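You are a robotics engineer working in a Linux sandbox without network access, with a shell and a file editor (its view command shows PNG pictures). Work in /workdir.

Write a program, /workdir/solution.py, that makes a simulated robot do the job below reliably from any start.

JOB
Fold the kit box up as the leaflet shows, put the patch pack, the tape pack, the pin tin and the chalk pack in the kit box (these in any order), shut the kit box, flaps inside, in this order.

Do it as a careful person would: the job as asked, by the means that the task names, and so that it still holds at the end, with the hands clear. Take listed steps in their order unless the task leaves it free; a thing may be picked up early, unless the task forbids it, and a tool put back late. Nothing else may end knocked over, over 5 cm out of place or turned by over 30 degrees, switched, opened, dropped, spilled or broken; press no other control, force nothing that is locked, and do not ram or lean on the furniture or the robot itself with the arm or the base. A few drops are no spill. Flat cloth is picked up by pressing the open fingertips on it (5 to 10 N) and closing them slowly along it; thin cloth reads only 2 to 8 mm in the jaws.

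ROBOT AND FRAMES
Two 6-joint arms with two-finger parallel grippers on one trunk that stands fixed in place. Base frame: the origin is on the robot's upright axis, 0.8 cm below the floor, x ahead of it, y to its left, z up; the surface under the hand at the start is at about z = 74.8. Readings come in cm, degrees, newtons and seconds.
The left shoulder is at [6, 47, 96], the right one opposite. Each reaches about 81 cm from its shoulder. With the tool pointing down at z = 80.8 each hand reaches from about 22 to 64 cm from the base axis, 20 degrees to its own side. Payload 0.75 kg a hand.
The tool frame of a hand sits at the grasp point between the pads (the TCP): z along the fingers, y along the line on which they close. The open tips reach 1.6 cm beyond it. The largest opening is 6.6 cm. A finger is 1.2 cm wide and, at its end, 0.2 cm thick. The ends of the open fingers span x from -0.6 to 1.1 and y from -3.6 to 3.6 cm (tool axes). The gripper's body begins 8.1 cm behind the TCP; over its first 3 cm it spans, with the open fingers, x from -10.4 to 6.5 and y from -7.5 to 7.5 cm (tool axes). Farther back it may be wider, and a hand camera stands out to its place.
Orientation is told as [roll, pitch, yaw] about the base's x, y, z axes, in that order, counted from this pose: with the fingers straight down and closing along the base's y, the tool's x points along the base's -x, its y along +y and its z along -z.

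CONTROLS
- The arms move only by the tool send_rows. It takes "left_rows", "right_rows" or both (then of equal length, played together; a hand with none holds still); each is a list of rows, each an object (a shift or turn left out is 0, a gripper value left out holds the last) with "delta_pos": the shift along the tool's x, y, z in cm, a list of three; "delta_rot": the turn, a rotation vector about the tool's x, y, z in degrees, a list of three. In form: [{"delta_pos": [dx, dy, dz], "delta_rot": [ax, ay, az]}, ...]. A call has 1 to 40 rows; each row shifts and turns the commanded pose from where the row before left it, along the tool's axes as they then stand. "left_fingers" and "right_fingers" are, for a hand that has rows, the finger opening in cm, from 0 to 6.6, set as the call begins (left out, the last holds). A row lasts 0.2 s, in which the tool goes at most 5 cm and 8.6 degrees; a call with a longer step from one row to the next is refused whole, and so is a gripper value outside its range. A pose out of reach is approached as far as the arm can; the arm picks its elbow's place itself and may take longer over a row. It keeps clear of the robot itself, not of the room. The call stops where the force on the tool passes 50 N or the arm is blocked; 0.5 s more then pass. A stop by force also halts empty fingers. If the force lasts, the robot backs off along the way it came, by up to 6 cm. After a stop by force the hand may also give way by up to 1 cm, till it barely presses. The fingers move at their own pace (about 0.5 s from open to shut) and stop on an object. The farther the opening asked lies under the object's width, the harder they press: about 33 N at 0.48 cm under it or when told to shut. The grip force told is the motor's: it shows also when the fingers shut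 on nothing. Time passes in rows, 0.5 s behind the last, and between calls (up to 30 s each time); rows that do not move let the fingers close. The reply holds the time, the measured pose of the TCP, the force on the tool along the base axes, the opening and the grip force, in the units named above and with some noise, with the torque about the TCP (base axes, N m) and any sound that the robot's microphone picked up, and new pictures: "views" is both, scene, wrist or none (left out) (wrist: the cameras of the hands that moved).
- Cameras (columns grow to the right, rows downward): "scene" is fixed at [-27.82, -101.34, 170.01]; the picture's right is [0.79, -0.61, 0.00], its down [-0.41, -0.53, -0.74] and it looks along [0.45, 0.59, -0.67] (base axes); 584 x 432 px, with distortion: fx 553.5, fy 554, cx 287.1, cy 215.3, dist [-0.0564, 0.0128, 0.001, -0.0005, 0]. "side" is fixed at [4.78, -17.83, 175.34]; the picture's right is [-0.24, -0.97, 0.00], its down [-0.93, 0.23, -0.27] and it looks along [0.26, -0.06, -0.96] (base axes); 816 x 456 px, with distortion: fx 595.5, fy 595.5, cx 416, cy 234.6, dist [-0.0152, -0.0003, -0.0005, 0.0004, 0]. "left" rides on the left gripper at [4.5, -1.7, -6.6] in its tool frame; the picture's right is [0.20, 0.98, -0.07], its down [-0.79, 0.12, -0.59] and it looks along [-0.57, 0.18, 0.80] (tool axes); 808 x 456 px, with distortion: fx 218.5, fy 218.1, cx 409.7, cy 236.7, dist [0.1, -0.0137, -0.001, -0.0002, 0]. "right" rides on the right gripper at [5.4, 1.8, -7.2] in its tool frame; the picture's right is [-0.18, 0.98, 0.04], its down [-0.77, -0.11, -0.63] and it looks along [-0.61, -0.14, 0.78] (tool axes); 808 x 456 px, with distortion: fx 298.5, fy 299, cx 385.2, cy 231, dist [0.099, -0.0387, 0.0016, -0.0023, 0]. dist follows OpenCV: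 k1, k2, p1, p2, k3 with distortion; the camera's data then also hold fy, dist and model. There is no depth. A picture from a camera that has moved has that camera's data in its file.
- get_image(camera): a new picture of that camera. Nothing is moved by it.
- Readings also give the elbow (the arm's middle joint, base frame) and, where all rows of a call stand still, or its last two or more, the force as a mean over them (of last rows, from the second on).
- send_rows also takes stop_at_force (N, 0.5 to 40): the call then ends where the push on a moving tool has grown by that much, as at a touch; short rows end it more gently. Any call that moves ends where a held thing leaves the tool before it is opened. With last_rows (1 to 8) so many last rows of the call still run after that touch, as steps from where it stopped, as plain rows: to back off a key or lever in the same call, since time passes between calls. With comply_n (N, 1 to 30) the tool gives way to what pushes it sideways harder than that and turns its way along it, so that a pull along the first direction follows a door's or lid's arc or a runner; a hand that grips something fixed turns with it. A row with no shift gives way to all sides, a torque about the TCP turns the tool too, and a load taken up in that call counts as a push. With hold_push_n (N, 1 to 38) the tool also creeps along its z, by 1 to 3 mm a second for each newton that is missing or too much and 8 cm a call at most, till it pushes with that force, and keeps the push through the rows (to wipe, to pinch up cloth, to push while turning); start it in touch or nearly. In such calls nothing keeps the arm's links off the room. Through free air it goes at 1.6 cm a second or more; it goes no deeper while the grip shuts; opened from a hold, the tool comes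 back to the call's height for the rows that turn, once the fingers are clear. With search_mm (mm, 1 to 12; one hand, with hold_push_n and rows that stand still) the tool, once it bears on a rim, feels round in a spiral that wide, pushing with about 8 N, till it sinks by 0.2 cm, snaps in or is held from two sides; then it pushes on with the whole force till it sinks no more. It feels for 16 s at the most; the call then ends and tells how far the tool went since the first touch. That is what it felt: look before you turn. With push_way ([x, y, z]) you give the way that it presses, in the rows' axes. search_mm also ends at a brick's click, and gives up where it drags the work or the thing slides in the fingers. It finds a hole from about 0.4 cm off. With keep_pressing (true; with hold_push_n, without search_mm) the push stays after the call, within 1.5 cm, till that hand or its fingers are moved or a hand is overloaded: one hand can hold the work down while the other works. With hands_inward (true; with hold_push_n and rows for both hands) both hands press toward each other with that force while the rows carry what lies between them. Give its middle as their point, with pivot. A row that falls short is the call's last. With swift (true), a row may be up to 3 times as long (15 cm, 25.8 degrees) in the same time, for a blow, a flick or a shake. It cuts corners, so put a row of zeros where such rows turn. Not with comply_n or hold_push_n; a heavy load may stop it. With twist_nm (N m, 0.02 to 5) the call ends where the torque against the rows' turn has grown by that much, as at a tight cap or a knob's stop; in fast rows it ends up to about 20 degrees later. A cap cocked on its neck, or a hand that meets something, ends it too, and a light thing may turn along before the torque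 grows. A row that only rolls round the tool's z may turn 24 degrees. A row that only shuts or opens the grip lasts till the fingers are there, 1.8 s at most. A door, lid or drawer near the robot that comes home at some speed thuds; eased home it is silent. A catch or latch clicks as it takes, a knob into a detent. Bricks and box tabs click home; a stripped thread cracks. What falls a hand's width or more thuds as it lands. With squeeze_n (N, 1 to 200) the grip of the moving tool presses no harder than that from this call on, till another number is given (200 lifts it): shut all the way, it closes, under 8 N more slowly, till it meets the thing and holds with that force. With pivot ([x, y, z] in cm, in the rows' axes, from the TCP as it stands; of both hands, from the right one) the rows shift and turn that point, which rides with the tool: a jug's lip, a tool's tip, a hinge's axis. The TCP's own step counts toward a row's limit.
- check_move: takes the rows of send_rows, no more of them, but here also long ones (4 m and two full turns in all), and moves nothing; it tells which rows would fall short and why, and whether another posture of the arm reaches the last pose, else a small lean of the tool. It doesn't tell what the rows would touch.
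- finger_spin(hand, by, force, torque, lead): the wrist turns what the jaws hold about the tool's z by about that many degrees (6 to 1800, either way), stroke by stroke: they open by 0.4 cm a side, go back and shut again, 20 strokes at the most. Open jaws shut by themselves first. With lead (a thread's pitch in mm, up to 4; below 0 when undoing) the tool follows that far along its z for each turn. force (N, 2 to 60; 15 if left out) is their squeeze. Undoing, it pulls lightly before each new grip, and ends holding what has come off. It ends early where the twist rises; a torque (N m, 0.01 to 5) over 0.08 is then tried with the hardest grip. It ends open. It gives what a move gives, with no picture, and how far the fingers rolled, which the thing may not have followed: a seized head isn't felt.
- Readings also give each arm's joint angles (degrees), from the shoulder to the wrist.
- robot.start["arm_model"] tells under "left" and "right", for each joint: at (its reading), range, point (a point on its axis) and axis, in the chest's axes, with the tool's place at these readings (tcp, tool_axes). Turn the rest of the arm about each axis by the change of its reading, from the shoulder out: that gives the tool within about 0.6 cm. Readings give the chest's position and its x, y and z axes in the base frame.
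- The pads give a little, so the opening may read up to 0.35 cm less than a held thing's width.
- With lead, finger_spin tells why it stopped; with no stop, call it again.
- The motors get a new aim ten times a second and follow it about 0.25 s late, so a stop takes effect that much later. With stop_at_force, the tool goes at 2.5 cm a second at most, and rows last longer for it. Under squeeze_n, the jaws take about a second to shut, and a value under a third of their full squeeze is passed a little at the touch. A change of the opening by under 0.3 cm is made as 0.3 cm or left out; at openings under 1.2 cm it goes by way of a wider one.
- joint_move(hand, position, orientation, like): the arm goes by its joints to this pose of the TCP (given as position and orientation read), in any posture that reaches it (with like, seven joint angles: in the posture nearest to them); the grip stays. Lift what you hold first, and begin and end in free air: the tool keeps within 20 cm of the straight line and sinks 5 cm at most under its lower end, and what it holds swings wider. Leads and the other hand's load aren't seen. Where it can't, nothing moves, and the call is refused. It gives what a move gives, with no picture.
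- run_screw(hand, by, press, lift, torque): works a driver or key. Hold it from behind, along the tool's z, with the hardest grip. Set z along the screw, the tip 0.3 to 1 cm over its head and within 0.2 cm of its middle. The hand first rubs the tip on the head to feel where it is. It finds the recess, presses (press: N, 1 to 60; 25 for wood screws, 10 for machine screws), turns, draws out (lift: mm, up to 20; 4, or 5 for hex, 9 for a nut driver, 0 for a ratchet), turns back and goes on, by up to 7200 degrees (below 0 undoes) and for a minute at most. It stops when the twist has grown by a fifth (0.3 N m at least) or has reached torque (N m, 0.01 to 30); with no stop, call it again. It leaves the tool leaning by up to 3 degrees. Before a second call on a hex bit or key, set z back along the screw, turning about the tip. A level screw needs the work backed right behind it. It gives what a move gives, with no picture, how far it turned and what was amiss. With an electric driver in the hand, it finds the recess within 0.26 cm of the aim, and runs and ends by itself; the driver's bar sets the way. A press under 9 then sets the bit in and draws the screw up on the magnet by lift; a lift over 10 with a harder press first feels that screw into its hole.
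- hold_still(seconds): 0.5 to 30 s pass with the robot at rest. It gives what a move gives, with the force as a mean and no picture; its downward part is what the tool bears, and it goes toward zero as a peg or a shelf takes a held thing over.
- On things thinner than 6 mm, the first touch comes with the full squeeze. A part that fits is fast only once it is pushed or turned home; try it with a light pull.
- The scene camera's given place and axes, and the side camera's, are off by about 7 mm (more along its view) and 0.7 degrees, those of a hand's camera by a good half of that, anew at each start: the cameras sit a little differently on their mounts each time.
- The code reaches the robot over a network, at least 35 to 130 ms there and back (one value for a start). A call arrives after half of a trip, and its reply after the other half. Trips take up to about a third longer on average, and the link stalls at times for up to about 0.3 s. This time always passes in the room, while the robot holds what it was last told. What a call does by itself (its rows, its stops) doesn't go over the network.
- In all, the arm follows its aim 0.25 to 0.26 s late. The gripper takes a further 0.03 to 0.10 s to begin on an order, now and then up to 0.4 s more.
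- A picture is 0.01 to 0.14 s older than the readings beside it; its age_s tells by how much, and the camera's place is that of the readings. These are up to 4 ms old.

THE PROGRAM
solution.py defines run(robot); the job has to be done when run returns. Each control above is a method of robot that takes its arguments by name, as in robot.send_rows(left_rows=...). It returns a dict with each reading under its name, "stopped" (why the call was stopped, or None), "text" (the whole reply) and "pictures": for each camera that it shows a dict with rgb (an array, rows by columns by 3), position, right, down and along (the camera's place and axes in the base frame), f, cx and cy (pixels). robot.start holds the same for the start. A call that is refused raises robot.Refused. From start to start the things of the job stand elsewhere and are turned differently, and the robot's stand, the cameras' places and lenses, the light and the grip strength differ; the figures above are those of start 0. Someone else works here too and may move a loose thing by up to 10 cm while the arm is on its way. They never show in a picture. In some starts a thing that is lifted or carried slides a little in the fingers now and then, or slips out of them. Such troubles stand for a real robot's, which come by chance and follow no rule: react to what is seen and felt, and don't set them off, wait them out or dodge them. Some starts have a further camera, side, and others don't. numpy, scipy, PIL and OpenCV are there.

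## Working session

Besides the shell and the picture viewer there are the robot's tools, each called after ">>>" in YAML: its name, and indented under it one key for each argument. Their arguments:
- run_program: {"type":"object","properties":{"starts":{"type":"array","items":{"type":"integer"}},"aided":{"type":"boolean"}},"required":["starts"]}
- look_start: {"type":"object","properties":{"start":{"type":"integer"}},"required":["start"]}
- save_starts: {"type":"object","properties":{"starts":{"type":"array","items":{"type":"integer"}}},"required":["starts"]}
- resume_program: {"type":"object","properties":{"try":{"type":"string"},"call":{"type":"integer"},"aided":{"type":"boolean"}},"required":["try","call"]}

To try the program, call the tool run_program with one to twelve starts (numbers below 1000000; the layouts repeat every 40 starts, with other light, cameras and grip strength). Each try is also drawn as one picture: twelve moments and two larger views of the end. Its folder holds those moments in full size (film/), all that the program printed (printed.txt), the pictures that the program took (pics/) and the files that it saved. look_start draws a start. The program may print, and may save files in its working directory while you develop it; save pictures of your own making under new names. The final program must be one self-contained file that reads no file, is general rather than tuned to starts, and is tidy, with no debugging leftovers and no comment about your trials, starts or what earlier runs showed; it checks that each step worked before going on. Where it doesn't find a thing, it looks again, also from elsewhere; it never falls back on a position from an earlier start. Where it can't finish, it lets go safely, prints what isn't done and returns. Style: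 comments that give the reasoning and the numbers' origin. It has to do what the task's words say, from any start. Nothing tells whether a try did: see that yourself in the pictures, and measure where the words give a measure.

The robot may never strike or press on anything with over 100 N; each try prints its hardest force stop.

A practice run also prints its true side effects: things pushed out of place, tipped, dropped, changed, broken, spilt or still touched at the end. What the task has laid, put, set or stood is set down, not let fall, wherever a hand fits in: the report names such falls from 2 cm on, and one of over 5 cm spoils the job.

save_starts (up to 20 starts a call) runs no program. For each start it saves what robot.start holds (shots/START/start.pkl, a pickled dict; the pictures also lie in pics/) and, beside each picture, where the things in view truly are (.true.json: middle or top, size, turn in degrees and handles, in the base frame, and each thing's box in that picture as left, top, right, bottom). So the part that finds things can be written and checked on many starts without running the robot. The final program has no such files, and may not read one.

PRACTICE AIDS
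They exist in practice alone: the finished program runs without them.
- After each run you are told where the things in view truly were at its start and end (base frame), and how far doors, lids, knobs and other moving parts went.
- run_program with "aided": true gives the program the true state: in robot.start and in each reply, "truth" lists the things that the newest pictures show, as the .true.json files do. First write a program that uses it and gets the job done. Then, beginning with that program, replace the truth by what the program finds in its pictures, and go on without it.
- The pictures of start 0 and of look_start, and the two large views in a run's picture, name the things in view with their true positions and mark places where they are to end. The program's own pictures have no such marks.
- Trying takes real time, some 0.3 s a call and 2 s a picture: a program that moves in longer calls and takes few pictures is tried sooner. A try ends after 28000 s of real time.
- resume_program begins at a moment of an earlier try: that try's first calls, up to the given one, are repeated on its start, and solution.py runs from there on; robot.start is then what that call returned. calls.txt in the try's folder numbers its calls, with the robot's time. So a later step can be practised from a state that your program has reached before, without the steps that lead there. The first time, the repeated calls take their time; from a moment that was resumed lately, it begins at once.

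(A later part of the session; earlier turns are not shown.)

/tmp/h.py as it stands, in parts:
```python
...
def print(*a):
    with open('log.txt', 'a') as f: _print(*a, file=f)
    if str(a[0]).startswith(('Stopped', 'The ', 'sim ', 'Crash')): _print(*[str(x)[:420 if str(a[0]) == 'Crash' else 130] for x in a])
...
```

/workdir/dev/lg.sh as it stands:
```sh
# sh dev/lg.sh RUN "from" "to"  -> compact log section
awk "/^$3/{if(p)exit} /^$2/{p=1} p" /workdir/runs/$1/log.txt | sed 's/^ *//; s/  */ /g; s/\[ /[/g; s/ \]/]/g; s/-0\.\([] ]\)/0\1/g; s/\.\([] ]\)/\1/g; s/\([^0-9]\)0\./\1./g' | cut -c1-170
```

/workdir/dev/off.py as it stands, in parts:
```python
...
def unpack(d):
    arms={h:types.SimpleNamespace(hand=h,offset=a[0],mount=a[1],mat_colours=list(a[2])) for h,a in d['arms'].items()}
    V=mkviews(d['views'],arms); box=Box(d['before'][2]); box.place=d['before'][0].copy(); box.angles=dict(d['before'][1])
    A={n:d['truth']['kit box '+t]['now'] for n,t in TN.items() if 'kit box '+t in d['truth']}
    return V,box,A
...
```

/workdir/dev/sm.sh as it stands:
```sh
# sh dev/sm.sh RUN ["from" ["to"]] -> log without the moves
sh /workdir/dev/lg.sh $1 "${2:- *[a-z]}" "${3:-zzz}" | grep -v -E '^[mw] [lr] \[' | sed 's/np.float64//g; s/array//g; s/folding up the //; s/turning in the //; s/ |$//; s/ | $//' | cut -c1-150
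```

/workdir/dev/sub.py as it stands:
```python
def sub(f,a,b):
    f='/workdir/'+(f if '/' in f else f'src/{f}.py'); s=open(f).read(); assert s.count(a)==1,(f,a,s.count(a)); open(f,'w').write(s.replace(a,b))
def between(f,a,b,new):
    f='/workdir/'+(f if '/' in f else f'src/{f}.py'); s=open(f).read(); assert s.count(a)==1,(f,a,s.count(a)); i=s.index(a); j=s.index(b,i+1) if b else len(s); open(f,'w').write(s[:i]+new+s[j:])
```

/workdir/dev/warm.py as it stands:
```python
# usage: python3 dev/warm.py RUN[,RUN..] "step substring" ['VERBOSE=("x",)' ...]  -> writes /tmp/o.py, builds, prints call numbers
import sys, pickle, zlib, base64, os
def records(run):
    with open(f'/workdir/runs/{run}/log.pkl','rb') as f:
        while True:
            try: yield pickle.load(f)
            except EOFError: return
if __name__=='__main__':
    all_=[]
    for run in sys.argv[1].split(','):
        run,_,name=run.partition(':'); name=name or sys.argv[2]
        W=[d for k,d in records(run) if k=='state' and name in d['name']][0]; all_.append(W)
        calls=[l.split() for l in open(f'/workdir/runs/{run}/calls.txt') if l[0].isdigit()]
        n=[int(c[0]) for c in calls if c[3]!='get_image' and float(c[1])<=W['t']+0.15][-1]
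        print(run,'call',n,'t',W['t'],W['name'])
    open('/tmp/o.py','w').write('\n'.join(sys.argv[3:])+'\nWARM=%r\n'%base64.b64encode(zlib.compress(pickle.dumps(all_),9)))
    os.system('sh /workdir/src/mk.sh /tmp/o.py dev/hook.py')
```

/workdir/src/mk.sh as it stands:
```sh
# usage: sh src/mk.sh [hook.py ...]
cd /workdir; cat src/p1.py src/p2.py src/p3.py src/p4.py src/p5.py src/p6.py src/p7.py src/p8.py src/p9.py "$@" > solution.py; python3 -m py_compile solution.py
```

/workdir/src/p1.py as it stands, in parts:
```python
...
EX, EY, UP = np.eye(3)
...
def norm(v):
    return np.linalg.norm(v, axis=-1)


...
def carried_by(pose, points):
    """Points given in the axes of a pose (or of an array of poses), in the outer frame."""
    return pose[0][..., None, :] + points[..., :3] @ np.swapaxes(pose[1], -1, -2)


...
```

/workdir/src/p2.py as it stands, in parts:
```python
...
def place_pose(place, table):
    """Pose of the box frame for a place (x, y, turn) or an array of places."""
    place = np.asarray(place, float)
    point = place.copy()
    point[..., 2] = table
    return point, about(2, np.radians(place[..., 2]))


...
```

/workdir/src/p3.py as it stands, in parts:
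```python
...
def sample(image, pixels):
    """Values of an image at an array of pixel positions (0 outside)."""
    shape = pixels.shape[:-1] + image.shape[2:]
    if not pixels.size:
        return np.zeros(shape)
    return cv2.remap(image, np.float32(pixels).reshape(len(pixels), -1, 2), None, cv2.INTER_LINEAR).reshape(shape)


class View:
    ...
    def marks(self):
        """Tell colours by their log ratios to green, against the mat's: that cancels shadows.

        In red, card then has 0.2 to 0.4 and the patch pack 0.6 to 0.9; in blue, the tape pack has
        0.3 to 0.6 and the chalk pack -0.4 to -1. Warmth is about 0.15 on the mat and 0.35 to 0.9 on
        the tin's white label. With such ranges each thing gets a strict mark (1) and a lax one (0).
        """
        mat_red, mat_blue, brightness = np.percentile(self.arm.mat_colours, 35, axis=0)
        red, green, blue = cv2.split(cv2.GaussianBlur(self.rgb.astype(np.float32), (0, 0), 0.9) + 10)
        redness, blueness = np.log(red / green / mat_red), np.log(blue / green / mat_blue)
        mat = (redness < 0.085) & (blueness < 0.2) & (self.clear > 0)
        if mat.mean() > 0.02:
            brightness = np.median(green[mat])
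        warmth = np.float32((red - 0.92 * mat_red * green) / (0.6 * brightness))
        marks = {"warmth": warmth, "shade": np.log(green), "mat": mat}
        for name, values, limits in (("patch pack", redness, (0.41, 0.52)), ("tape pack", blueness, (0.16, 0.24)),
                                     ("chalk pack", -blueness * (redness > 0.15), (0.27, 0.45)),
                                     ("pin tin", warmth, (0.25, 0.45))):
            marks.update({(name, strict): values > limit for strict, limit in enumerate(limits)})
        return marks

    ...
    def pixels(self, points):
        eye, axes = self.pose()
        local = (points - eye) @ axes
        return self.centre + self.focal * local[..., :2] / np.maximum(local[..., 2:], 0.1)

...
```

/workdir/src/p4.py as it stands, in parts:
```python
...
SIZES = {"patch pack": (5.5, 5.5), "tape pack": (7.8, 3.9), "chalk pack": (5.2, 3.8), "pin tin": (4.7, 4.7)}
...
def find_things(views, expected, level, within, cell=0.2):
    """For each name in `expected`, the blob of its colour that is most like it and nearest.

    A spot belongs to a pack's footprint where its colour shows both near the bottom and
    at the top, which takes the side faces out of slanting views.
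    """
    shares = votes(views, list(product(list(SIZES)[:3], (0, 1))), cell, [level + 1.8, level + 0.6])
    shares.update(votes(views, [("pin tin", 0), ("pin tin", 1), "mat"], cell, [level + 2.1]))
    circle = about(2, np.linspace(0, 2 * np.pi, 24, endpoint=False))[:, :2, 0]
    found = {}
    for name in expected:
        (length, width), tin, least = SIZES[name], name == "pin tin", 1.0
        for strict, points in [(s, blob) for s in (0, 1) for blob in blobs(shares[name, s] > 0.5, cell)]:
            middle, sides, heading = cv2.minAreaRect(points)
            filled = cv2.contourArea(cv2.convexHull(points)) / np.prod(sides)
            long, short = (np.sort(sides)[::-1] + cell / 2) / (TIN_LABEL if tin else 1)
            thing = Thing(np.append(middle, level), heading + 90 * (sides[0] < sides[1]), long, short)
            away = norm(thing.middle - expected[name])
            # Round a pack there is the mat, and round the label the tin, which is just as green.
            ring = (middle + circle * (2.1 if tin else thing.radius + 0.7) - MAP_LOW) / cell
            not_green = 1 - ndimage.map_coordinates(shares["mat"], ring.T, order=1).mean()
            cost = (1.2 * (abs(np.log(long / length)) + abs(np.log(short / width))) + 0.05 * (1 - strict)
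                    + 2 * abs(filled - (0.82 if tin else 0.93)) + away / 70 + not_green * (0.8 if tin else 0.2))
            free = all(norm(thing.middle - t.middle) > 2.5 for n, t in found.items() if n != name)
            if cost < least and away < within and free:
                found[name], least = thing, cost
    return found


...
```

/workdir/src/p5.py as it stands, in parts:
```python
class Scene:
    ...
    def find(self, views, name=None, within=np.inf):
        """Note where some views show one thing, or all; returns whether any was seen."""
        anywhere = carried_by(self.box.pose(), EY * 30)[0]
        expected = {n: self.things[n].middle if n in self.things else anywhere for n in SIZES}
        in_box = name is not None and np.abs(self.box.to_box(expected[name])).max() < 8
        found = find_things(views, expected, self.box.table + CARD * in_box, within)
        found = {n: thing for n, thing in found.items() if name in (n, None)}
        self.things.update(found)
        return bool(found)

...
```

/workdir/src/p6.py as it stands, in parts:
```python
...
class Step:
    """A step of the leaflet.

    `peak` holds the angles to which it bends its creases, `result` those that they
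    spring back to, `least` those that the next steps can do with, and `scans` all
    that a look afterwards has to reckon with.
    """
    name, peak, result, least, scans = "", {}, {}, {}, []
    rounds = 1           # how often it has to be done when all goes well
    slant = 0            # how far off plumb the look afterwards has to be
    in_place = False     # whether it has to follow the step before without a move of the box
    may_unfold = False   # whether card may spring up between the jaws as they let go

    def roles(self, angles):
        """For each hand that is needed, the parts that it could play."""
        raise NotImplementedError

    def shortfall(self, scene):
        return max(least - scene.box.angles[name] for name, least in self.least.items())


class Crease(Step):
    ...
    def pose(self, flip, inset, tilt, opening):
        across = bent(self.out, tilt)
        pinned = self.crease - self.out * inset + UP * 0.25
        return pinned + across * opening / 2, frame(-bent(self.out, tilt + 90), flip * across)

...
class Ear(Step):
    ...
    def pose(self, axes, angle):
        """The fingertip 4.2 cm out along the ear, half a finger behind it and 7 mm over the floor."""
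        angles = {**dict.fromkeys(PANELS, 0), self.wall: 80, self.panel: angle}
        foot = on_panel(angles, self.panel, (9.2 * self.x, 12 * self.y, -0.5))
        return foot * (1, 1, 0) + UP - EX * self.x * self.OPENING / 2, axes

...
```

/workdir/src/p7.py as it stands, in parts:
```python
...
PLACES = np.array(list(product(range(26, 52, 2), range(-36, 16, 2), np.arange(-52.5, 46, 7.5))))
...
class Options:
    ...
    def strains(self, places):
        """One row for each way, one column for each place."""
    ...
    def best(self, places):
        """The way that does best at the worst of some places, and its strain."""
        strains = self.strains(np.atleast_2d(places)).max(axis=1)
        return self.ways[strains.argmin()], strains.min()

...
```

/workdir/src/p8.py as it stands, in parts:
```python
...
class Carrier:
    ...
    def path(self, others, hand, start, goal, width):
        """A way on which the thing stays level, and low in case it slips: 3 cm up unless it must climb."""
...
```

View /workdir/pics/m.png

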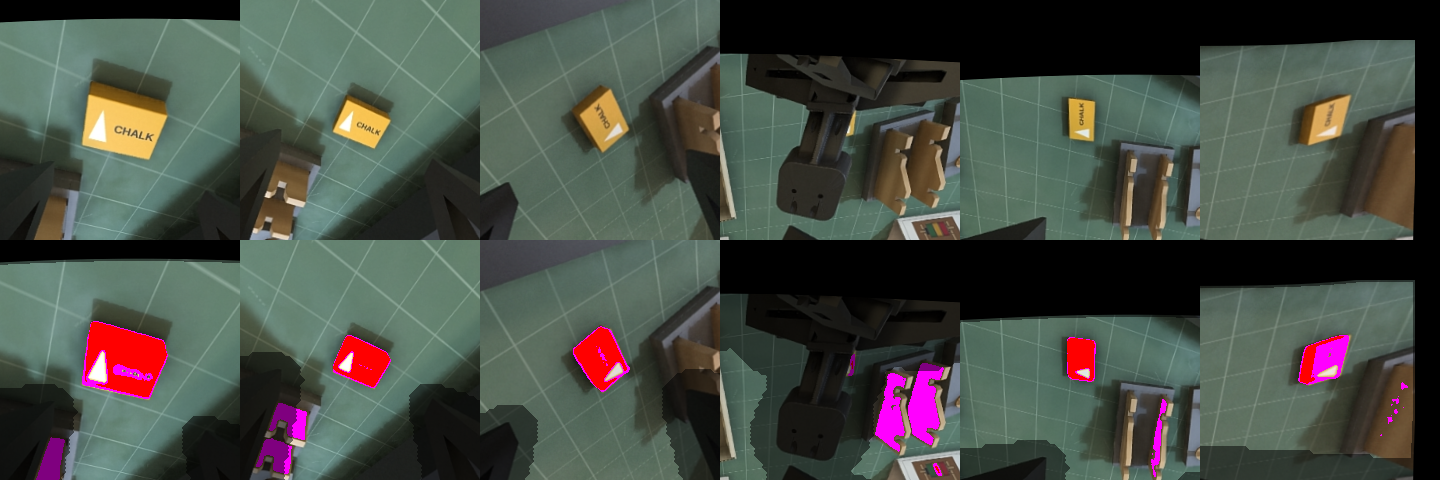

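```bash
cd /workdir && cat > dev/t17.py <<'EOF'
# colour stats of the things in survey views
exec(open('/workdir/dev/off.py').read())
seen=set()
for run in sorted(os.path.basename(p) for g in sys.argv[1].split(',') for p in glob.glob('/workdir/runs/'+g)):
    st=run.split('start')[1]
    if st in seen or not os.path.exists(f'/workdir/runs/{run}/log.pkl'): continue
    d=next((d for k,d in records(run) if k=='find' and not d['args'][0]),None)
    if d is None: continue
    seen.add(st); V,box,A=unpack(d); out=[]
    for n in ('patch pack','chalk pack'):
        if n not in d['truth']: continue
        c=np.array(d['truth'][n]['centre'])+UP*0.9; vals=[]
        for v in V:
            p=v.pixels(c+np.array(list(product(np.linspace(-1.3,1.3,7),np.linspace(-1.3,1.3,7),[0]))))
            if sample(v.clear,np.float32(p)).min()<1: continue
            mr,mb,_=np.percentile(v.arm.mat_colours,35,axis=0); px=v.rgb[p[:,1].astype(int),p[:,0].astype(int)]+10.
            r,b=np.log(px[:,0]/px[:,1]/mr),np.log(px[:,2]/px[:,1]/mb); k=np.argsort(-(r if n[0]=='p' else -b))[:15]
            vals.append((np.median(r[k]),np.median(b[k])))
        if vals: vals=np.array(vals); out.append('%s r %.2f..%.2f b %.2f..%.2f'%(n[:2],vals[:,0].min(),vals[:,0].max(),vals[:,1].min(),vals[:,1].max()))
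    print(st,*out)
EOF
python3 dev/t17.py '05[4-9]*,06[0-3]*'
python3 - <<'EOF'
exec(open('/workdir/dev/off.py').read())
d=[d for k,d in records('063_start144') if k=='find' and d['args'][0] and 'chalk' in d['args'][0][0]][0]
V,box,A=unpack(d); anywhere=carried_by(box.pose(), EY * 30)[0]
print(find_things(V,{n:(d['things'][n][0] if n in d['things'] else anywhere) for n in SIZES},box.table,12))
EOF
```

```text
132 pa r 0.15..0.70 b -0.22..0.16 ch r 0.09..0.35 b -0.45..-0.10
134 pa r 0.50..0.64 b -0.07..0.02 ch r 0.19..0.34 b -0.67..-0.43
135 pa r 0.03..0.04 b 0.01..0.03 ch r 0.01..0.38 b -0.42..-0.02
136 pa r 0.68..0.73 b -0.24..-0.10 ch r 0.23..0.30 b -0.71..-0.57
138 pa r 0.57..0.73 b -0.47..0.04 ch r 0.23..0.28 b -0.99..-0.47
139 pa r 0.76..0.76 b -0.11..-0.11 ch r 0.29..0.35 b -0.54..-0.53
140 pa r 0.68..0.81 b -0.40..0.02 ch r 0.35..0.46 b -1.33..-1.11
142 pa r 0.72..0.82 b 0.09..0.18 ch r 0.37..0.48 b -0.66..-0.54
125 pa r 0.82..0.90 b 0.05..0.07 ch r 0.44..0.51 b -0.73..-0.56
144 pa r 0.72..0.97 b -0.04..0.14 ch r 0.40..0.52 b -0.87..-0.39
147 pa r 0.66..0.76 b -0.06..0.09 ch r 0.39..0.39 b -0.58..-0.57
{'patch pack': Thing(middle=array([27.87, 29.46, 73.45]), heading=16.69925308227539, length=np.float64(5.061540222167968), width=np.float64(3.969617462158203))}
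```

```bash
cd /workdir && python3 - <<'EOF'
import sys; sys.path.insert(0,'dev')
from sub import *
sub('p4','''    found = {}
    for name in expected:
        (length, width), tin, least = SIZES[name], name == "pin tin", 1.0
''','''    candidates, found = [], {}
    for name in expected:
        (length, width), tin = SIZES[name], name == "pin tin"
''')
sub('p4','''            free = all(norm(thing.middle - t.middle) > 2.5 for n, t in found.items() if n != name)
            if cost < least and away < within and free:
                found[name], least = thing, cost
''','''            if cost < 1 and away < within:
                candidates.append((cost, name, thing))
    for _, name, thing in sorted(candidates, key=lambda candidate: candidate[0]):
        if name not in found and all(norm(thing.middle - taken.middle) > 2.5 for taken in found.values()):
            found[name] = thing
''')
sub('p5','''        anywhere = carried_by(self.box.pose(), EY * 30)[0]
        expected = {n: self.things[n].middle if n in self.things else anywhere for n in SIZES}
''','''        expected = dict.fromkeys(SIZES, carried_by(self.box.pose(), EY * 30)[0])
        expected.update({n: carried_by(self.box.pose(), thing.middle)[0] for n, thing in self.packed.items()})
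        expected.update({n: thing.middle for n, thing in self.things.items()})
''')
sub('p3','''        for name, values, limits in (("patch pack", redness, (0.41, 0.52)), ("tape pack", blueness, (0.16, 0.24)),
''','''        for name, values, limits in (("patch pack", redness * (redness > -blueness), (0.41, 0.52)),
                                     ("tape pack", blueness, (0.16, 0.24)),
''')
EOF
head -12 dev/t8.py; timeout 560 python3 dev/t8.py '06[03]*' 2>&1 | cut -c1-170
```

```text
# things finder on the logged surveys: python3 dev/t8.py 'glob' [draw]
exec(open('/workdir/dev/off.py').read())
ims=[]
for run in sorted(os.path.basename(p) for g in sys.argv[1].split(',') for p in glob.glob('/workdir/runs/'+g)):
    F=[]
    for k,d in records(run):
        if k=='find' and len(d['views'])>15: F=[d]; break
    if not F: continue
    d=F[0]; V,box,A=unpack(d); S=Scene(); S.box=box; S.find(V)
    print(run,*['%s:%s'%(n[:2],'%.1f %.1fx%.1f'%(norm((S.things[n].middle-d['truth'][n]['centre'])[:2]),S.things[n].length,S.things[n].width) if n in S.things else 'NONE') for n in SIZES])
    if 'draw' in sys.argv:
        c=np.array(d['truth']['pin tin']['centre']); sh=votes(V,[('pin tin',0)],0.2,[box.table+2.1])[('pin tin',0)]; i,j=((c[:2]-MAP_LOW)/0.2).astype(int)
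060_start132 pa:0.7 6.2x5.9 ta:0.9 7.4x3.7 ch:0.4 5.4x4.1 pi:0.7 4.5x4.5
060_start134 pa:0.4 5.8x5.8 ta:0.8 7.5x3.6 ch:0.9 5.5x4.1 pi:0.9 4.9x4.9
060_start135 pa:0.6 5.7x5.2 ta:0.7 7.8x3.9 ch:1.0 5.2x3.9 pi:0.8 4.9x4.9
060_start136 pa:0.6 5.8x5.6 ta:1.4 8.0x3.6 ch:1.0 5.2x3.8 pi:0.8 4.7x4.7
060_start138 pa:1.0 5.5x5.3 ta:0.9 7.9x4.1 ch:1.0 5.3x3.8 pi:1.2 4.9x4.9
060_start142 pa:0.4 5.5x5.5 ta:0.3 7.7x3.9 ch:0.6 5.6x3.9 pi:0.6 4.6x4.6
063_start125 pa:0.1 5.2x5.1 ta:0.2 7.8x4.0 ch:0.1 5.5x4.0 pi:0.1 4.9x4.9
063_start132 pa:0.7 6.2x6.0 ta:1.0 7.3x3.7 ch:0.4 5.4x4.1 pi:0.6 4.6x4.3
063_start136 pa:0.6 5.8x5.7 ta:1.4 8.1x3.7 ch:1.0 5.2x3.8 pi:0.8 4.9x4.6
063_start138 pa:1.0 5.5x5.3 ta:0.9 7.6x3.8 ch:1.1 5.3x3.9 pi:1.2 4.9x4.9
063_start140 pa:0.1 5.6x5.3 ta:0.1 7.8x3.7 ch:0.1 5.6x4.4 pi:0.1 4.5x4.5
063_start142 pa:0.5 5.5x5.5 ta:0.3 7.7x3.9 ch:0.6 5.6x3.9 pi:0.5 4.9x4.7
063_start144 pa:0.2 5.6x5.4 ta:0.3 7.6x3.8 ch:0.1 5.3x4.3 pi:0.2 5.0x4.9
063_start147 pa:0.1 5.4x5.3 ta:0.1 7.5x3.9 ch:0.2 5.5x4.2 pi:0.1 4.6x4.6
```

View /workdir/runs/063_start132/film.png

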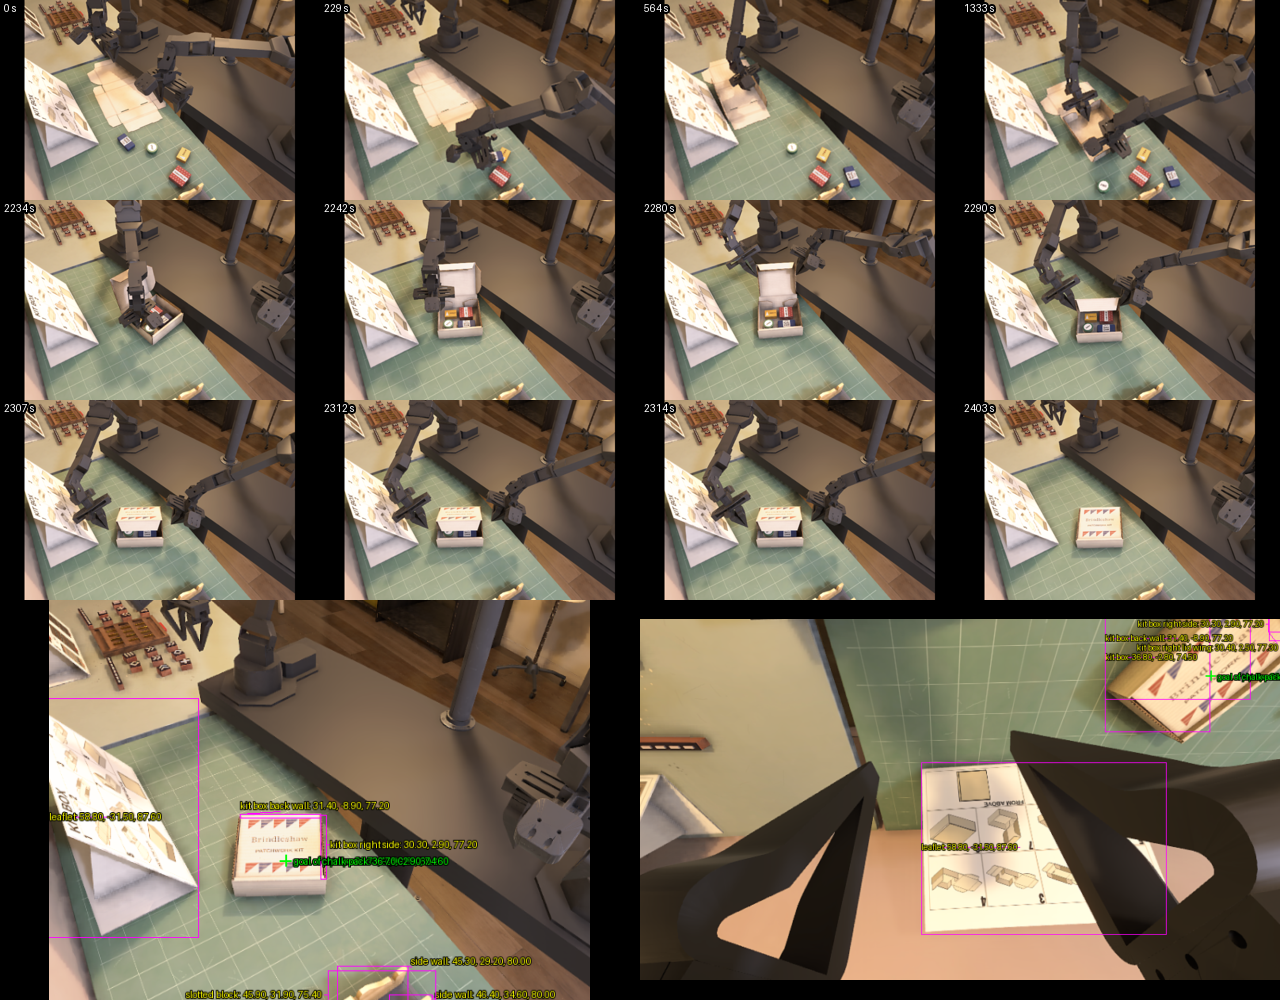

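```bash
cd /workdir && sed -n '/        job.box.angles.update(self.result)/,$p' src/p6.py; sh dev/sm.sh 063_start147 "tucking\|shut" | tail -5; sh dev/sm.sh 063_start132 | tail -12
```

```text
        job.box.angles.update(self.result)
        job.drive.rise("right", 9)
        self.press_home(job, hold.poses[1], roll.choice)

    def stand_up(self, job, flip):
        front = np.clip(job.box.angles["front"], 30, 70)
        round_the_rim = [(front, 9.2, 25), (front - 8, 8.4, 30), (front - 23, 6.5, 35)]
        rising = np.linspace((front - 20, 4.2, 35), (92, 5, 48), 6)
        path = [self.fork(flip, 8.31 + radius * cos(angle), CARD / 2 + radius * sin(angle), tilt, OPEN)
                for angle, radius, tilt in [*round_the_rim, *rising]]
        job.approach("left", path[0], OPEN, height=3)
        job.move("left", *path, step=0.7, squeeze_n=200)
        job.drive.settle("left", most=2)
        job.drive.move("left")
        job.drive.wait(5)

    def roll_over(self, job, flip, stages):
        drive = job.drive
        for z, tilt, opening in stages:
            job.move("left", self.fork(flip, 8.3, z, tilt, opening), fingers=opening, step=0.4, degrees=3, still=2)
            for _ in range(3 if opening < 3 else 9):   # it creeps over the ears' top edges
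                if drive.at("left")[0][2] - drive.aim("left")[0][2] < 0.65:
                    break
                drive.wait(5)
            if drive.opening("left") > opening + 0.9:
                raise Setback("the inner wall stands crosswise in the jaws")

    def press_home(self, job, on_fold, flip):
        """Only the fold's inner 5 mm give leverage, and the fork has drawn the box along: look first.

        The fork's grip would hold the inner wall up, so it bears down too. The robot stops at 50 N.
        """
        drive, clicks = job.drive, job.drive.clicks
        refit([job.approach("right", on_fold, 0)], job.box)
        for across in (0, -0.25, 0.25):
            drive.press("right", job.box.to_world(shifted(on_fold, EY * across)), 15)
            for push, fork_push in ((22, 0), (28, 0), (33, 0), (37, 8), (39, 16), (40, 23), (41, 29), (41, 33)):
                if drive.at("right")[0][2] > job.box.table + WALL - 0.6:   # or else it has slid off
                    drive.keep_push("right", push)
                drive.keep_push("left", fork_push)
                drive.move_both({hand: [drive.aim(hand)] for hand in HANDS}, still=2)
                drive.wait(2)
            drive.arms["left"].force = np.zeros(3)
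            drive.move("left", drive.at("left"))
            drive.move("left", fingers=1.6, still=2)
            drive.wait(5)
            job.box.clicked |= drive.clicks > clicks
            drive.rise("right", 3)
            if drive.clicks > clicks:
                return
            self.roll_over(job, flip, self.OVER[-2:])


def on_lid(back, total, along, inside, x=0.0):
    """A point so far along the lid and off its inner face; total = back wall's angle + lid's."""
    crease = np.array([x, -8.16, CARD / 2]) + bent(-EY, back) * WALL
    return crease + bent(-EY, total) * along + bent(-EY, total + 90) * inside


class RaiseLid(Step):
    """Stand the back wall and the lid up by a wing, then break in the lid's crease."""
    name = "raising the back wall and the lid"
    peak, result = {"back": 90, "lid": 20}, {"back": 44, "lid": 27}
    scans = [{"back": range(0, 70, 6), "lid": np.arange(-12, 60, 1.5)}]

    @staticmethod
    def pose(choice, back, total, out=3.3):
        """The hand turns with the lid till it leans `most` degrees; then the wing turns between the pads."""
        side, flip, most = choice
        along = bent(-EY, total)
        across = side * EX * cos(68) + bent(-EY, total + 90) * sin(68)
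        slant = min(55, most - total)
        axes = frame(-along * cos(slant) - across * sin(slant), flip * np.cross(along, across))
        return on_lid(back, total, 12.1, 0, side * 8.2) + across * out + axes[:, 2], axes

    def roles(self, angles):
        return [holding_down("left", 1.5, (-30, -38)),
                [Part("right", choice, [self.pose(choice, *at) for at in ((0, 0), (35, 52), (90, 110), (50, 112))], 3)
                 for choice in product((1, -1), (1, -1), (110, 98))]]

    def shortfall(self, scene):
        return 52 - scene.box.lid_angles()[1]

    def run(self, job, hold, lift):
        job.press("left", hold.poses[0], 0, 20)
        start = job.box.lid_angles()
        job.approach("right", self.pose(lift.choice, *start), 4, height=6)
        job.pinch("right", self.pose(lift.choice, *start), 8)
        for goal, seconds in (((10, 28), 0.5), ((92, 109), 9), ((50, 112), 8), ((45, 74), 0.5)):
            job.move("right", *[self.pose(lift.choice, *at) for at in np.linspace(start, goal, 8)], step=1)
            job.drive.wait(seconds)
            start = goal
        job.drive.move("right", fingers=3, still=2)
        job.move("right", self.pose(lift.choice, *start, out=8))


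class WingsIn(Step):
    """Both hands squeeze the wings in and lower the lid till the side walls hold them."""
    name = "bringing the lid's wings inside"
    result = {"back": 86, "lid": 58, "far wing": 86, "near wing": 86}
    peak = result
    scans = [{"back": range(30, 91, 6), "lid": np.arange(6, 92, 1.5)},
             {"tuck": range(0, 112, 4)}, {"far wing": range(40, 92, 4)}, {"near wing": range(40, 92, 4)}]

    @staticmethod
    def pose(side, choice, back, total, x, inside, drag=0):
        tilt, flip = choice
        axes = frame(turn(EX, side * tilt) @ bent(-side * EX, -62), flip * np.array([side, 0.15, 0]))
        return on_lid(back, total, 10.5, inside, side * x) + EY * drag, axes

    def roles(self, angles):
        stages = (42, 68, 14, 0), (42, 68, 7.8, 2.2), (90, 158, 7.8, 2.2, 6), (90, 158, 12, 2.2, 6)
        return [[Part(hand, (side, choice), [self.pose(side, choice, *stage) for stage in stages], 0)
                 for choice in product((20, 0), (1, -1))] for hand, side in (("right", 1), ("left", -1))]

    def shortfall(self, scene):
        return max((72, 125) - scene.box.lid_angles())

    def run(self, job, *parts):
        def move(*stages):
            job.drive.move_both({part.hand: [job.box.to_world(self.pose(*part.choice, *stage)) for stage in stages]
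                                 for part in parts}, step=0.5)

        back, total = job.box.lid_angles()
        for part in parts:
            job.approach(part.hand, self.pose(*part.choice, back, total, 14, 0), 0, height=2)
        move((back, total, 12, 1.9), (back, total, 10, 1.9))
        for part in parts:
            job.drive.arms[part.hand].force = job.box.pose()[1] @ EX * -2.5 * part.choice[0]
        move((back, total, 7.8, 2.2))
        move(*[(back, total, 7.8, 2.2, drag) for back, total, drag in (
            (60, 92, 0), (75, 110, 1), (85, 122, 2), (90, 131, 3), (90, 139, 4), (90, 148, 5), (90, 158, 6))])
        job.drive.wait(8)
        for part in parts:
            job.drive.arms[part.hand].force = np.zeros(3)
        move((90, 158, 12, 2.2, 6))
        job.box.place = job.box.place + job.box.pose()[1] @ EY * 6


class Shut(Step):
    """Lower the lid while the left hand steers the tuck flap past the front wall, and press it home."""
    name, slant, in_place = "shutting the lid", 55, True
    result = peak = {"back": 89, "lid": 91}
    scans = WingsIn.scans[:1]

    @staticmethod
    def on_top(axes, total):
        return on_lid(90, total, 9, -0.2), axes

    @staticmethod
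    def on_tuck(axes, total, tuck):
        """Half a finger's thickness makes 12 degrees at the middle of the flap."""
        return on_lid(90, total, 15.35 + 2.45 * cos(tuck - 12), 2.45 * sin(tuck - 12)), axes

    def roles(self, angles):
        tops = [slanted(tilt, roll) for tilt, roll in product((20, 35), (0, 70, 110, 180, 250, 290))]
        return [[Part("right", axes, [self.on_top(axes, total) for total in (130, 182)], 0) for axes in tops],
                [Part("left", axes, [self.on_tuck(axes, 157, 50), self.on_tuck(axes, 168, 108)], 3)
                 for axes in (slanted(-55, 180), slanted(-55, 0))]]

    def shortfall(self, scene):
        return 175 - scene.box.lid_angles()[1]

    def run(self, job, top, tuck):
        drive, start = job.drive, min(job.box.lid_angles()[1] - 8, 157)
        job.approach("right", self.on_top(top.choice, start), 0, height=4)
        job.move("right", *[self.on_top(top.choice, total) for total in np.linspace(start, 157, 4)], step=0.5)
        if job.box.lid_angles()[1] < 168:   # from 163 degrees on, the flap's edge is below the wall's top
            job.box.angles.update(back=90, lid=67)
            job.approach("left", self.on_tuck(tuck.choice, 157, 50), 3, height=4)
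            job.move("left", *[self.on_tuck(tuck.choice, 157, angle) for angle in (50, 80, 108)], step=0.5)
            drive.move_both({"left": [job.box.to_world(self.on_tuck(tuck.choice, 168, 108))],
                             "right": [job.box.to_world(self.on_top(top.choice, 168))]}, step=0.4)
            if drive.at("right")[0][2] - drive.aim("right")[0][2] > 0.5:
                raise Setback("the tuck flap stands on the front wall")
            job.move("left", shifted(self.on_tuck(tuck.choice, 168, 108), EY * 7 + UP * 6))
        job.move("right", *[self.on_top(top.choice, total) for total in (168, 174, 180, 184)], step=0.3)
        drive.keep_push("right", 10)
        drive.move("right")
        drive.wait(12)


packing the chalk pack
find ('chalk pack',) {'within': 12} True ('ch', ([32.6, 18.2]), 17, 5.3, 3.8, 'd', ([-.1, .5]))
[2215] look .71 [29.5 -1.6 1.1] d[0 0 -.2]
find ('chalk pack',) {'within': 4} True ('ch', ([33.2, -4.7]), 0, 4.9, 3.9, 'd', ([0 , .1]))
bringing the lid's wings inside
moving the box to [34.0, -6.0, -37.5]
[2253] look .49 [33.9 -6.1 -37.5] d[-.1 -.1 0]
[2321] look .62 [37 -1.9 -40.7] d[-.6 -.6 -3.2] ba=85(90) li=64(60) tu=105(103) fw=88(87) nw=88(88)
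shutting the lid
[2387] look .59 [37 -2.2 -41] d[0 -.3 -.3] ba=88(90) li=93(93)
The kit box is folded, packed and shut.
sim 2403 real 1901
```

```bash
cd /workdir && cat src/p7.py
```

```text
# ---------------------------------------------------------------- where to do each step

PLACES = np.array(list(product(range(26, 52, 2), range(-36, 16, 2), np.arange(-52.5, 46, 7.5))))
MOVE_STRAIN, THING_STRAIN = 4, 1.5   # moving the box is as bad as a margin of 1 cm; a thing less so
BERTH = 2                            # kept between the things and the card or a finger at work


def strain(margin):
    """The cost of having so many cm to spare: none from 3 up, steep below 0."""
    return np.maximum(0, 3 - margin) ** 2 + 30 * np.maximum(0, -margin)


def part_spheres(part, count=None):
    spheres = hand_spheres(part.opening)[:count]
    return np.vstack([carried_by(pose, spheres) for pose in part.poses]), np.tile(spheres[:, 3], len(part.poses))


class Options:
    """The ways of doing something to the box, and how well they go at any places of it."""

    def __init__(self, room, roles, angles, peak):
        self.room, self.roles = room, roles
        before, after = card_cloud(angles), card_cloud({**angles, **peak})
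        moved = norm(after - before) > 0.1
        swept = np.vstack([before, after[moved]])
        self.card = swept[np.unique(np.round(swept / 2.5), axis=0, return_index=True)[1]]
        spine = [on_panel(angles, name, EY * y) for name, y in (("front", 11), ("lid", -24))]
        self.resting = np.array([(x, y, 0) for x, y in product((-5, 5), (-5, 5))] + [p for p in spine if p[2] < 1])
        fingers = [part_spheres(part)[0] for role in roles for part in role]
        self.footprint = np.array([point for point in np.vstack([swept] + fingers) if point[2] < 4.5]) * (1, 1, 0)
        still, anywhere = cKDTree(before[~moved]), cKDTree(swept)

        def own_strain(part):
            centres, radii = part_spheres(part, len(BODY))
            card = still if len(part.poses) > 1 else anywhere
            return strain((np.minimum(card.query(centres)[0] + 1.5, centres[:, 2] + 2) - radii).min())

        self.own = [[own_strain(part) + 0.01 * rank for rank, part in enumerate(role)] for role in roles]
        self.ways = list(product(*roles))
        self.crowding = [strain(spheres_gap(*map(part_spheres, way)) + 1.5) if len(way) > 1 else 0
                         for way in self.ways]

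    def part_strain(self, part, box):
        points, axes = map(np.array, zip(*part.poses))
        tips, (centres, radii) = carried_by(box, points), part_spheres(part)
        q, reach = inverse(part.hand, (tips, box[1][:, None] @ axes))
        rolls_over = (np.abs(np.diff(q[..., 5])) > np.pi).any(axis=1)   # through the wrist's end stop
        reach = reach.min(axis=1) - 20 * rolls_over
        clear = (self.room.gap(carried_by(box, centres)) - radii).min(axis=1)
        backed = np.where(points[:, 2] < 0.8, self.room.inside(tips), 9).min(axis=1)
        return strain(reach) + strain(clear + 1) + strain(backed)

    def strains(self, places):
        """One row for each way, one column for each place."""
        box = place_pose(places, self.room.table)
        card = (strain(self.room.gap(carried_by(box, self.card)).min(axis=1) + 2)
                + strain(self.room.inside(carried_by(box, self.resting)).min(axis=1)))
        parts = [[own + self.part_strain(part, box) for part, own in zip(role, owns)]
                 for role, owns in zip(self.roles, self.own)]
        return np.array([card + crowding + sum(way) for way, crowding in zip(product(*parts), self.crowding)])

    def best(self, places):
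        """The way that does best at the worst of some places, and its strain."""
        strains = self.strains(np.atleast_2d(places)).max(axis=1)
        return self.ways[strains.argmin()], strains.min()

    def covers(self, places, thing):
        """For each place, whether the card or a finger would come too near the thing."""
        origins, axes = place_pose(places, thing.middle[2])
        distances = cKDTree(self.footprint).query(np.einsum("ni,nij->nj", thing.middle - origins, axes))[0]
        return distances < thing.radius + BERTH


def box_grips(angles):
    """To move the box, pinch a wall; while none stands, press both fingertips on the floor."""
    walls = [(out * at + bent(out, angles[name]) * 3.3, bent(out, angles[name]), out)
             for name, out, at in (("far side", EX, 8.65), ("near side", -EX, 8.65), ("front", EY, 7.82))
             if angles[name] > 68]
    if not walls:
        return [Part(hand, "press", [(EY * y + UP * CARD, slanted(tilt, roll))], OPEN)
                for hand, y, tilt, roll in product(HANDS, (0, -5), (0, 25, -25), (0, 180))]
    return [Part(hand, "pinch", [(point, frame(-up, flip * out) @ turn(EY, lean))], 3)
            for lean, (point, up, out), hand, flip in product((0, 25, -25), walls, HANDS, (1, -1))]


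class Planner:
    """Chooses the box's place for each step: both hands reach only a small part of the table."""

    def __init__(self, scene, steps):
        self.scene, self.options = scene, {}
        angles = scene.box.angles
        for step in steps:
            self.options[step] = Options(scene.room, step.roles(angles), angles, step.peak)
            angles = {**angles, **step.result}
        self.on_grid = {step: options.strains(PLACES).min(axis=0) for step, options in self.options.items()}

    def moving(self):
        return Options(self.scene.room, [box_grips(self.scene.box.angles)], self.scene.box.angles, {})

    def move_strains(self, goals):
        """Pressed on the table, the blank follows a turn of only about 1.5 degrees for each cm."""
        here, moving = self.scene.box.place, self.moving()
        strains = moving.strains(np.linspace(here, goals, 5).reshape(-1, 3)).reshape(-1, 5, len(goals))
        too_sharp = np.maximum(0, np.abs(goals - here)[:, 2] - 1.5 * norm((goals - here)[:, :2]) - 3)
        return strains.max(axis=1).min(axis=0) / 2 + (MOVE_STRAIN + too_sharp) * (moving.ways[0][0].choice == "press")

    def places(self, steps):
        """The cheapest row of places for the steps that are left, found from the last one back."""
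        here = self.scene.box.place
        places = np.vstack([here, PLACES])
        tables, ahead = [], 0
        for step in steps[::-1]:
            options = self.options[step]
            staying = np.append(options.best(here)[1], self.on_grid[step]) + ahead
            in_the_way = sum(options.covers(places, thing) for thing in self.scene.things.values())
            going = staying + MOVE_STRAIN + THING_STRAIN * in_the_way + 0.05 * norm((places - here) * (1, 1, 0.3))
            if step.in_place:
                going += np.inf
            elif step is steps[0]:
                likely = np.argsort(going)
                going[likely[:150]] += self.move_strains(places[likely[:150]])
                going[likely[150:]] = np.inf
            ahead = np.minimum(staying, going.min())
            tables.insert(0, (staying, going))
        chosen = [0]
        for staying, going in tables:
            chosen.append(going.argmin() if going.min() < staying[chosen[-1]] else chosen[-1])
        return places[chosen[1:]]

    def needed_ground(self, steps, places):
        """Points of the table that the box or a finger will pass over."""
        points = []
        for step, start, goal in zip(steps, [self.scene.box.place, *places], places):
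            lane = np.linspace(goal, start, 2 + int(norm(goal - start) / 6))
            points.append(carried_by(place_pose(lane, self.scene.box.table), self.options[step].footprint[::2]))
        return np.vstack([part.reshape(-1, 3) for part in points])
```

```bash
cd /workdir && python3 - <<'EOF'
import sys; sys.path.insert(0,'dev')
from sub import *
sub('p6','''    in_place = False     # whether it has to follow the step before without a move of the box
''','''    drift = 0            # how far along Y the step before drags the box, which then has to stay there
''')
sub('p6','''    """Both hands squeeze the wings in and lower the lid till the side walls hold them."""
''','''    """Both hands squeeze the wings in and lower the lid till the side walls hold them.

    The wings pass the back ears only if the back wall stands upright. So the hands drag
    the box 6 cm forwards by its lid, and the table's friction pulls that wall up.
    """
''')
sub('p6','''{"back": range(30, 91, 6), "lid": np.arange(6, 92, 1.5)}''','''{"back": range(24, 91, 6), "lid": np.arange(6, 92, 1.5)}''')
sub('p6','''    name, slant, in_place = "shutting the lid", 55, True''','''    name, slant, drift = "shutting the lid", 55, 6''')
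sub('p7','''class Planner:
''','''def drifted(places, cm):
    return places + place_pose(places, 0)[1] @ EY * cm


class Planner:
''')
sub('p7','''        self.on_grid = {step: options.strains(PLACES).min(axis=0) for step, options in self.options.items()}
''','''        self.on_grid = {step: self.options[step].strains(drifted(PLACES, step.drift)).min(axis=0) for step in steps}
''')
sub('p7','''            options = self.options[step]
            staying = np.append(options.best(here)[1], self.on_grid[step]) + ahead
''','''            options, unmoved = self.options[step], here if step is steps[0] else drifted(here, step.drift)
            staying = np.append(options.best(unmoved)[1], self.on_grid[step]) + ahead
''')
sub('p7','            if step.in_place:','            if step.drift:')
EOF
grep -n "def place_pose" -A8 src/p2.py; grep -n in_place src/*.py dev/*.py | head; echo "" > /tmp/o.py; sh src/mk.sh /tmp/o.py dev/hook.py; cat dev/dry.sh; timeout 500 sh dev/dry.sh 063_start147 2>&1 | tail -8 | cut -c1-200
```

```text
110:def place_pose(place, table):
111-    """Pose of the box frame for a place (x, y, turn) or an array of places."""
112-    place = np.asarray(place, float)
113-    point = place.copy()
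114-    point[..., 2] = table
115-    return point, about(2, np.radians(place[..., 2]))
116-
117-
118-class Box:
# dry runs on one logged run per layout (or those named)
cd /workdir; R="$@"
[ -z "$R" ] && R=$(python3 - <<'P'
import glob,os
D={}
for p in sorted(glob.glob('/workdir/runs/*/log.txt')):
    r=p.split('/')[-2]; s=open(p).read()
    if r>'050' and 'calibrate' in s: D[int(r.split('start')[1])%40]=r
print(*[D[k] for k in sorted(D)])
P
)
echo $R | tr ' ' '\n' | OMP_NUM_THREADS=1 xargs -P 2 -n 1 python3 dev/dry3.py 2>&1
147 t1427 cpu20 <fasi>ch:L3>40,19 <nesi>M(44,-22,0) <baea>pi:L2>30,17 pa:L3>30,25 M(40,-6,15) <fawi>M(40,0,-7) <thli>M(36,0,15) <tapa>L2 <piti>L2 <papa>L2 <chpa>L1 <wiin>M(36,-6,-37) <thli>
```

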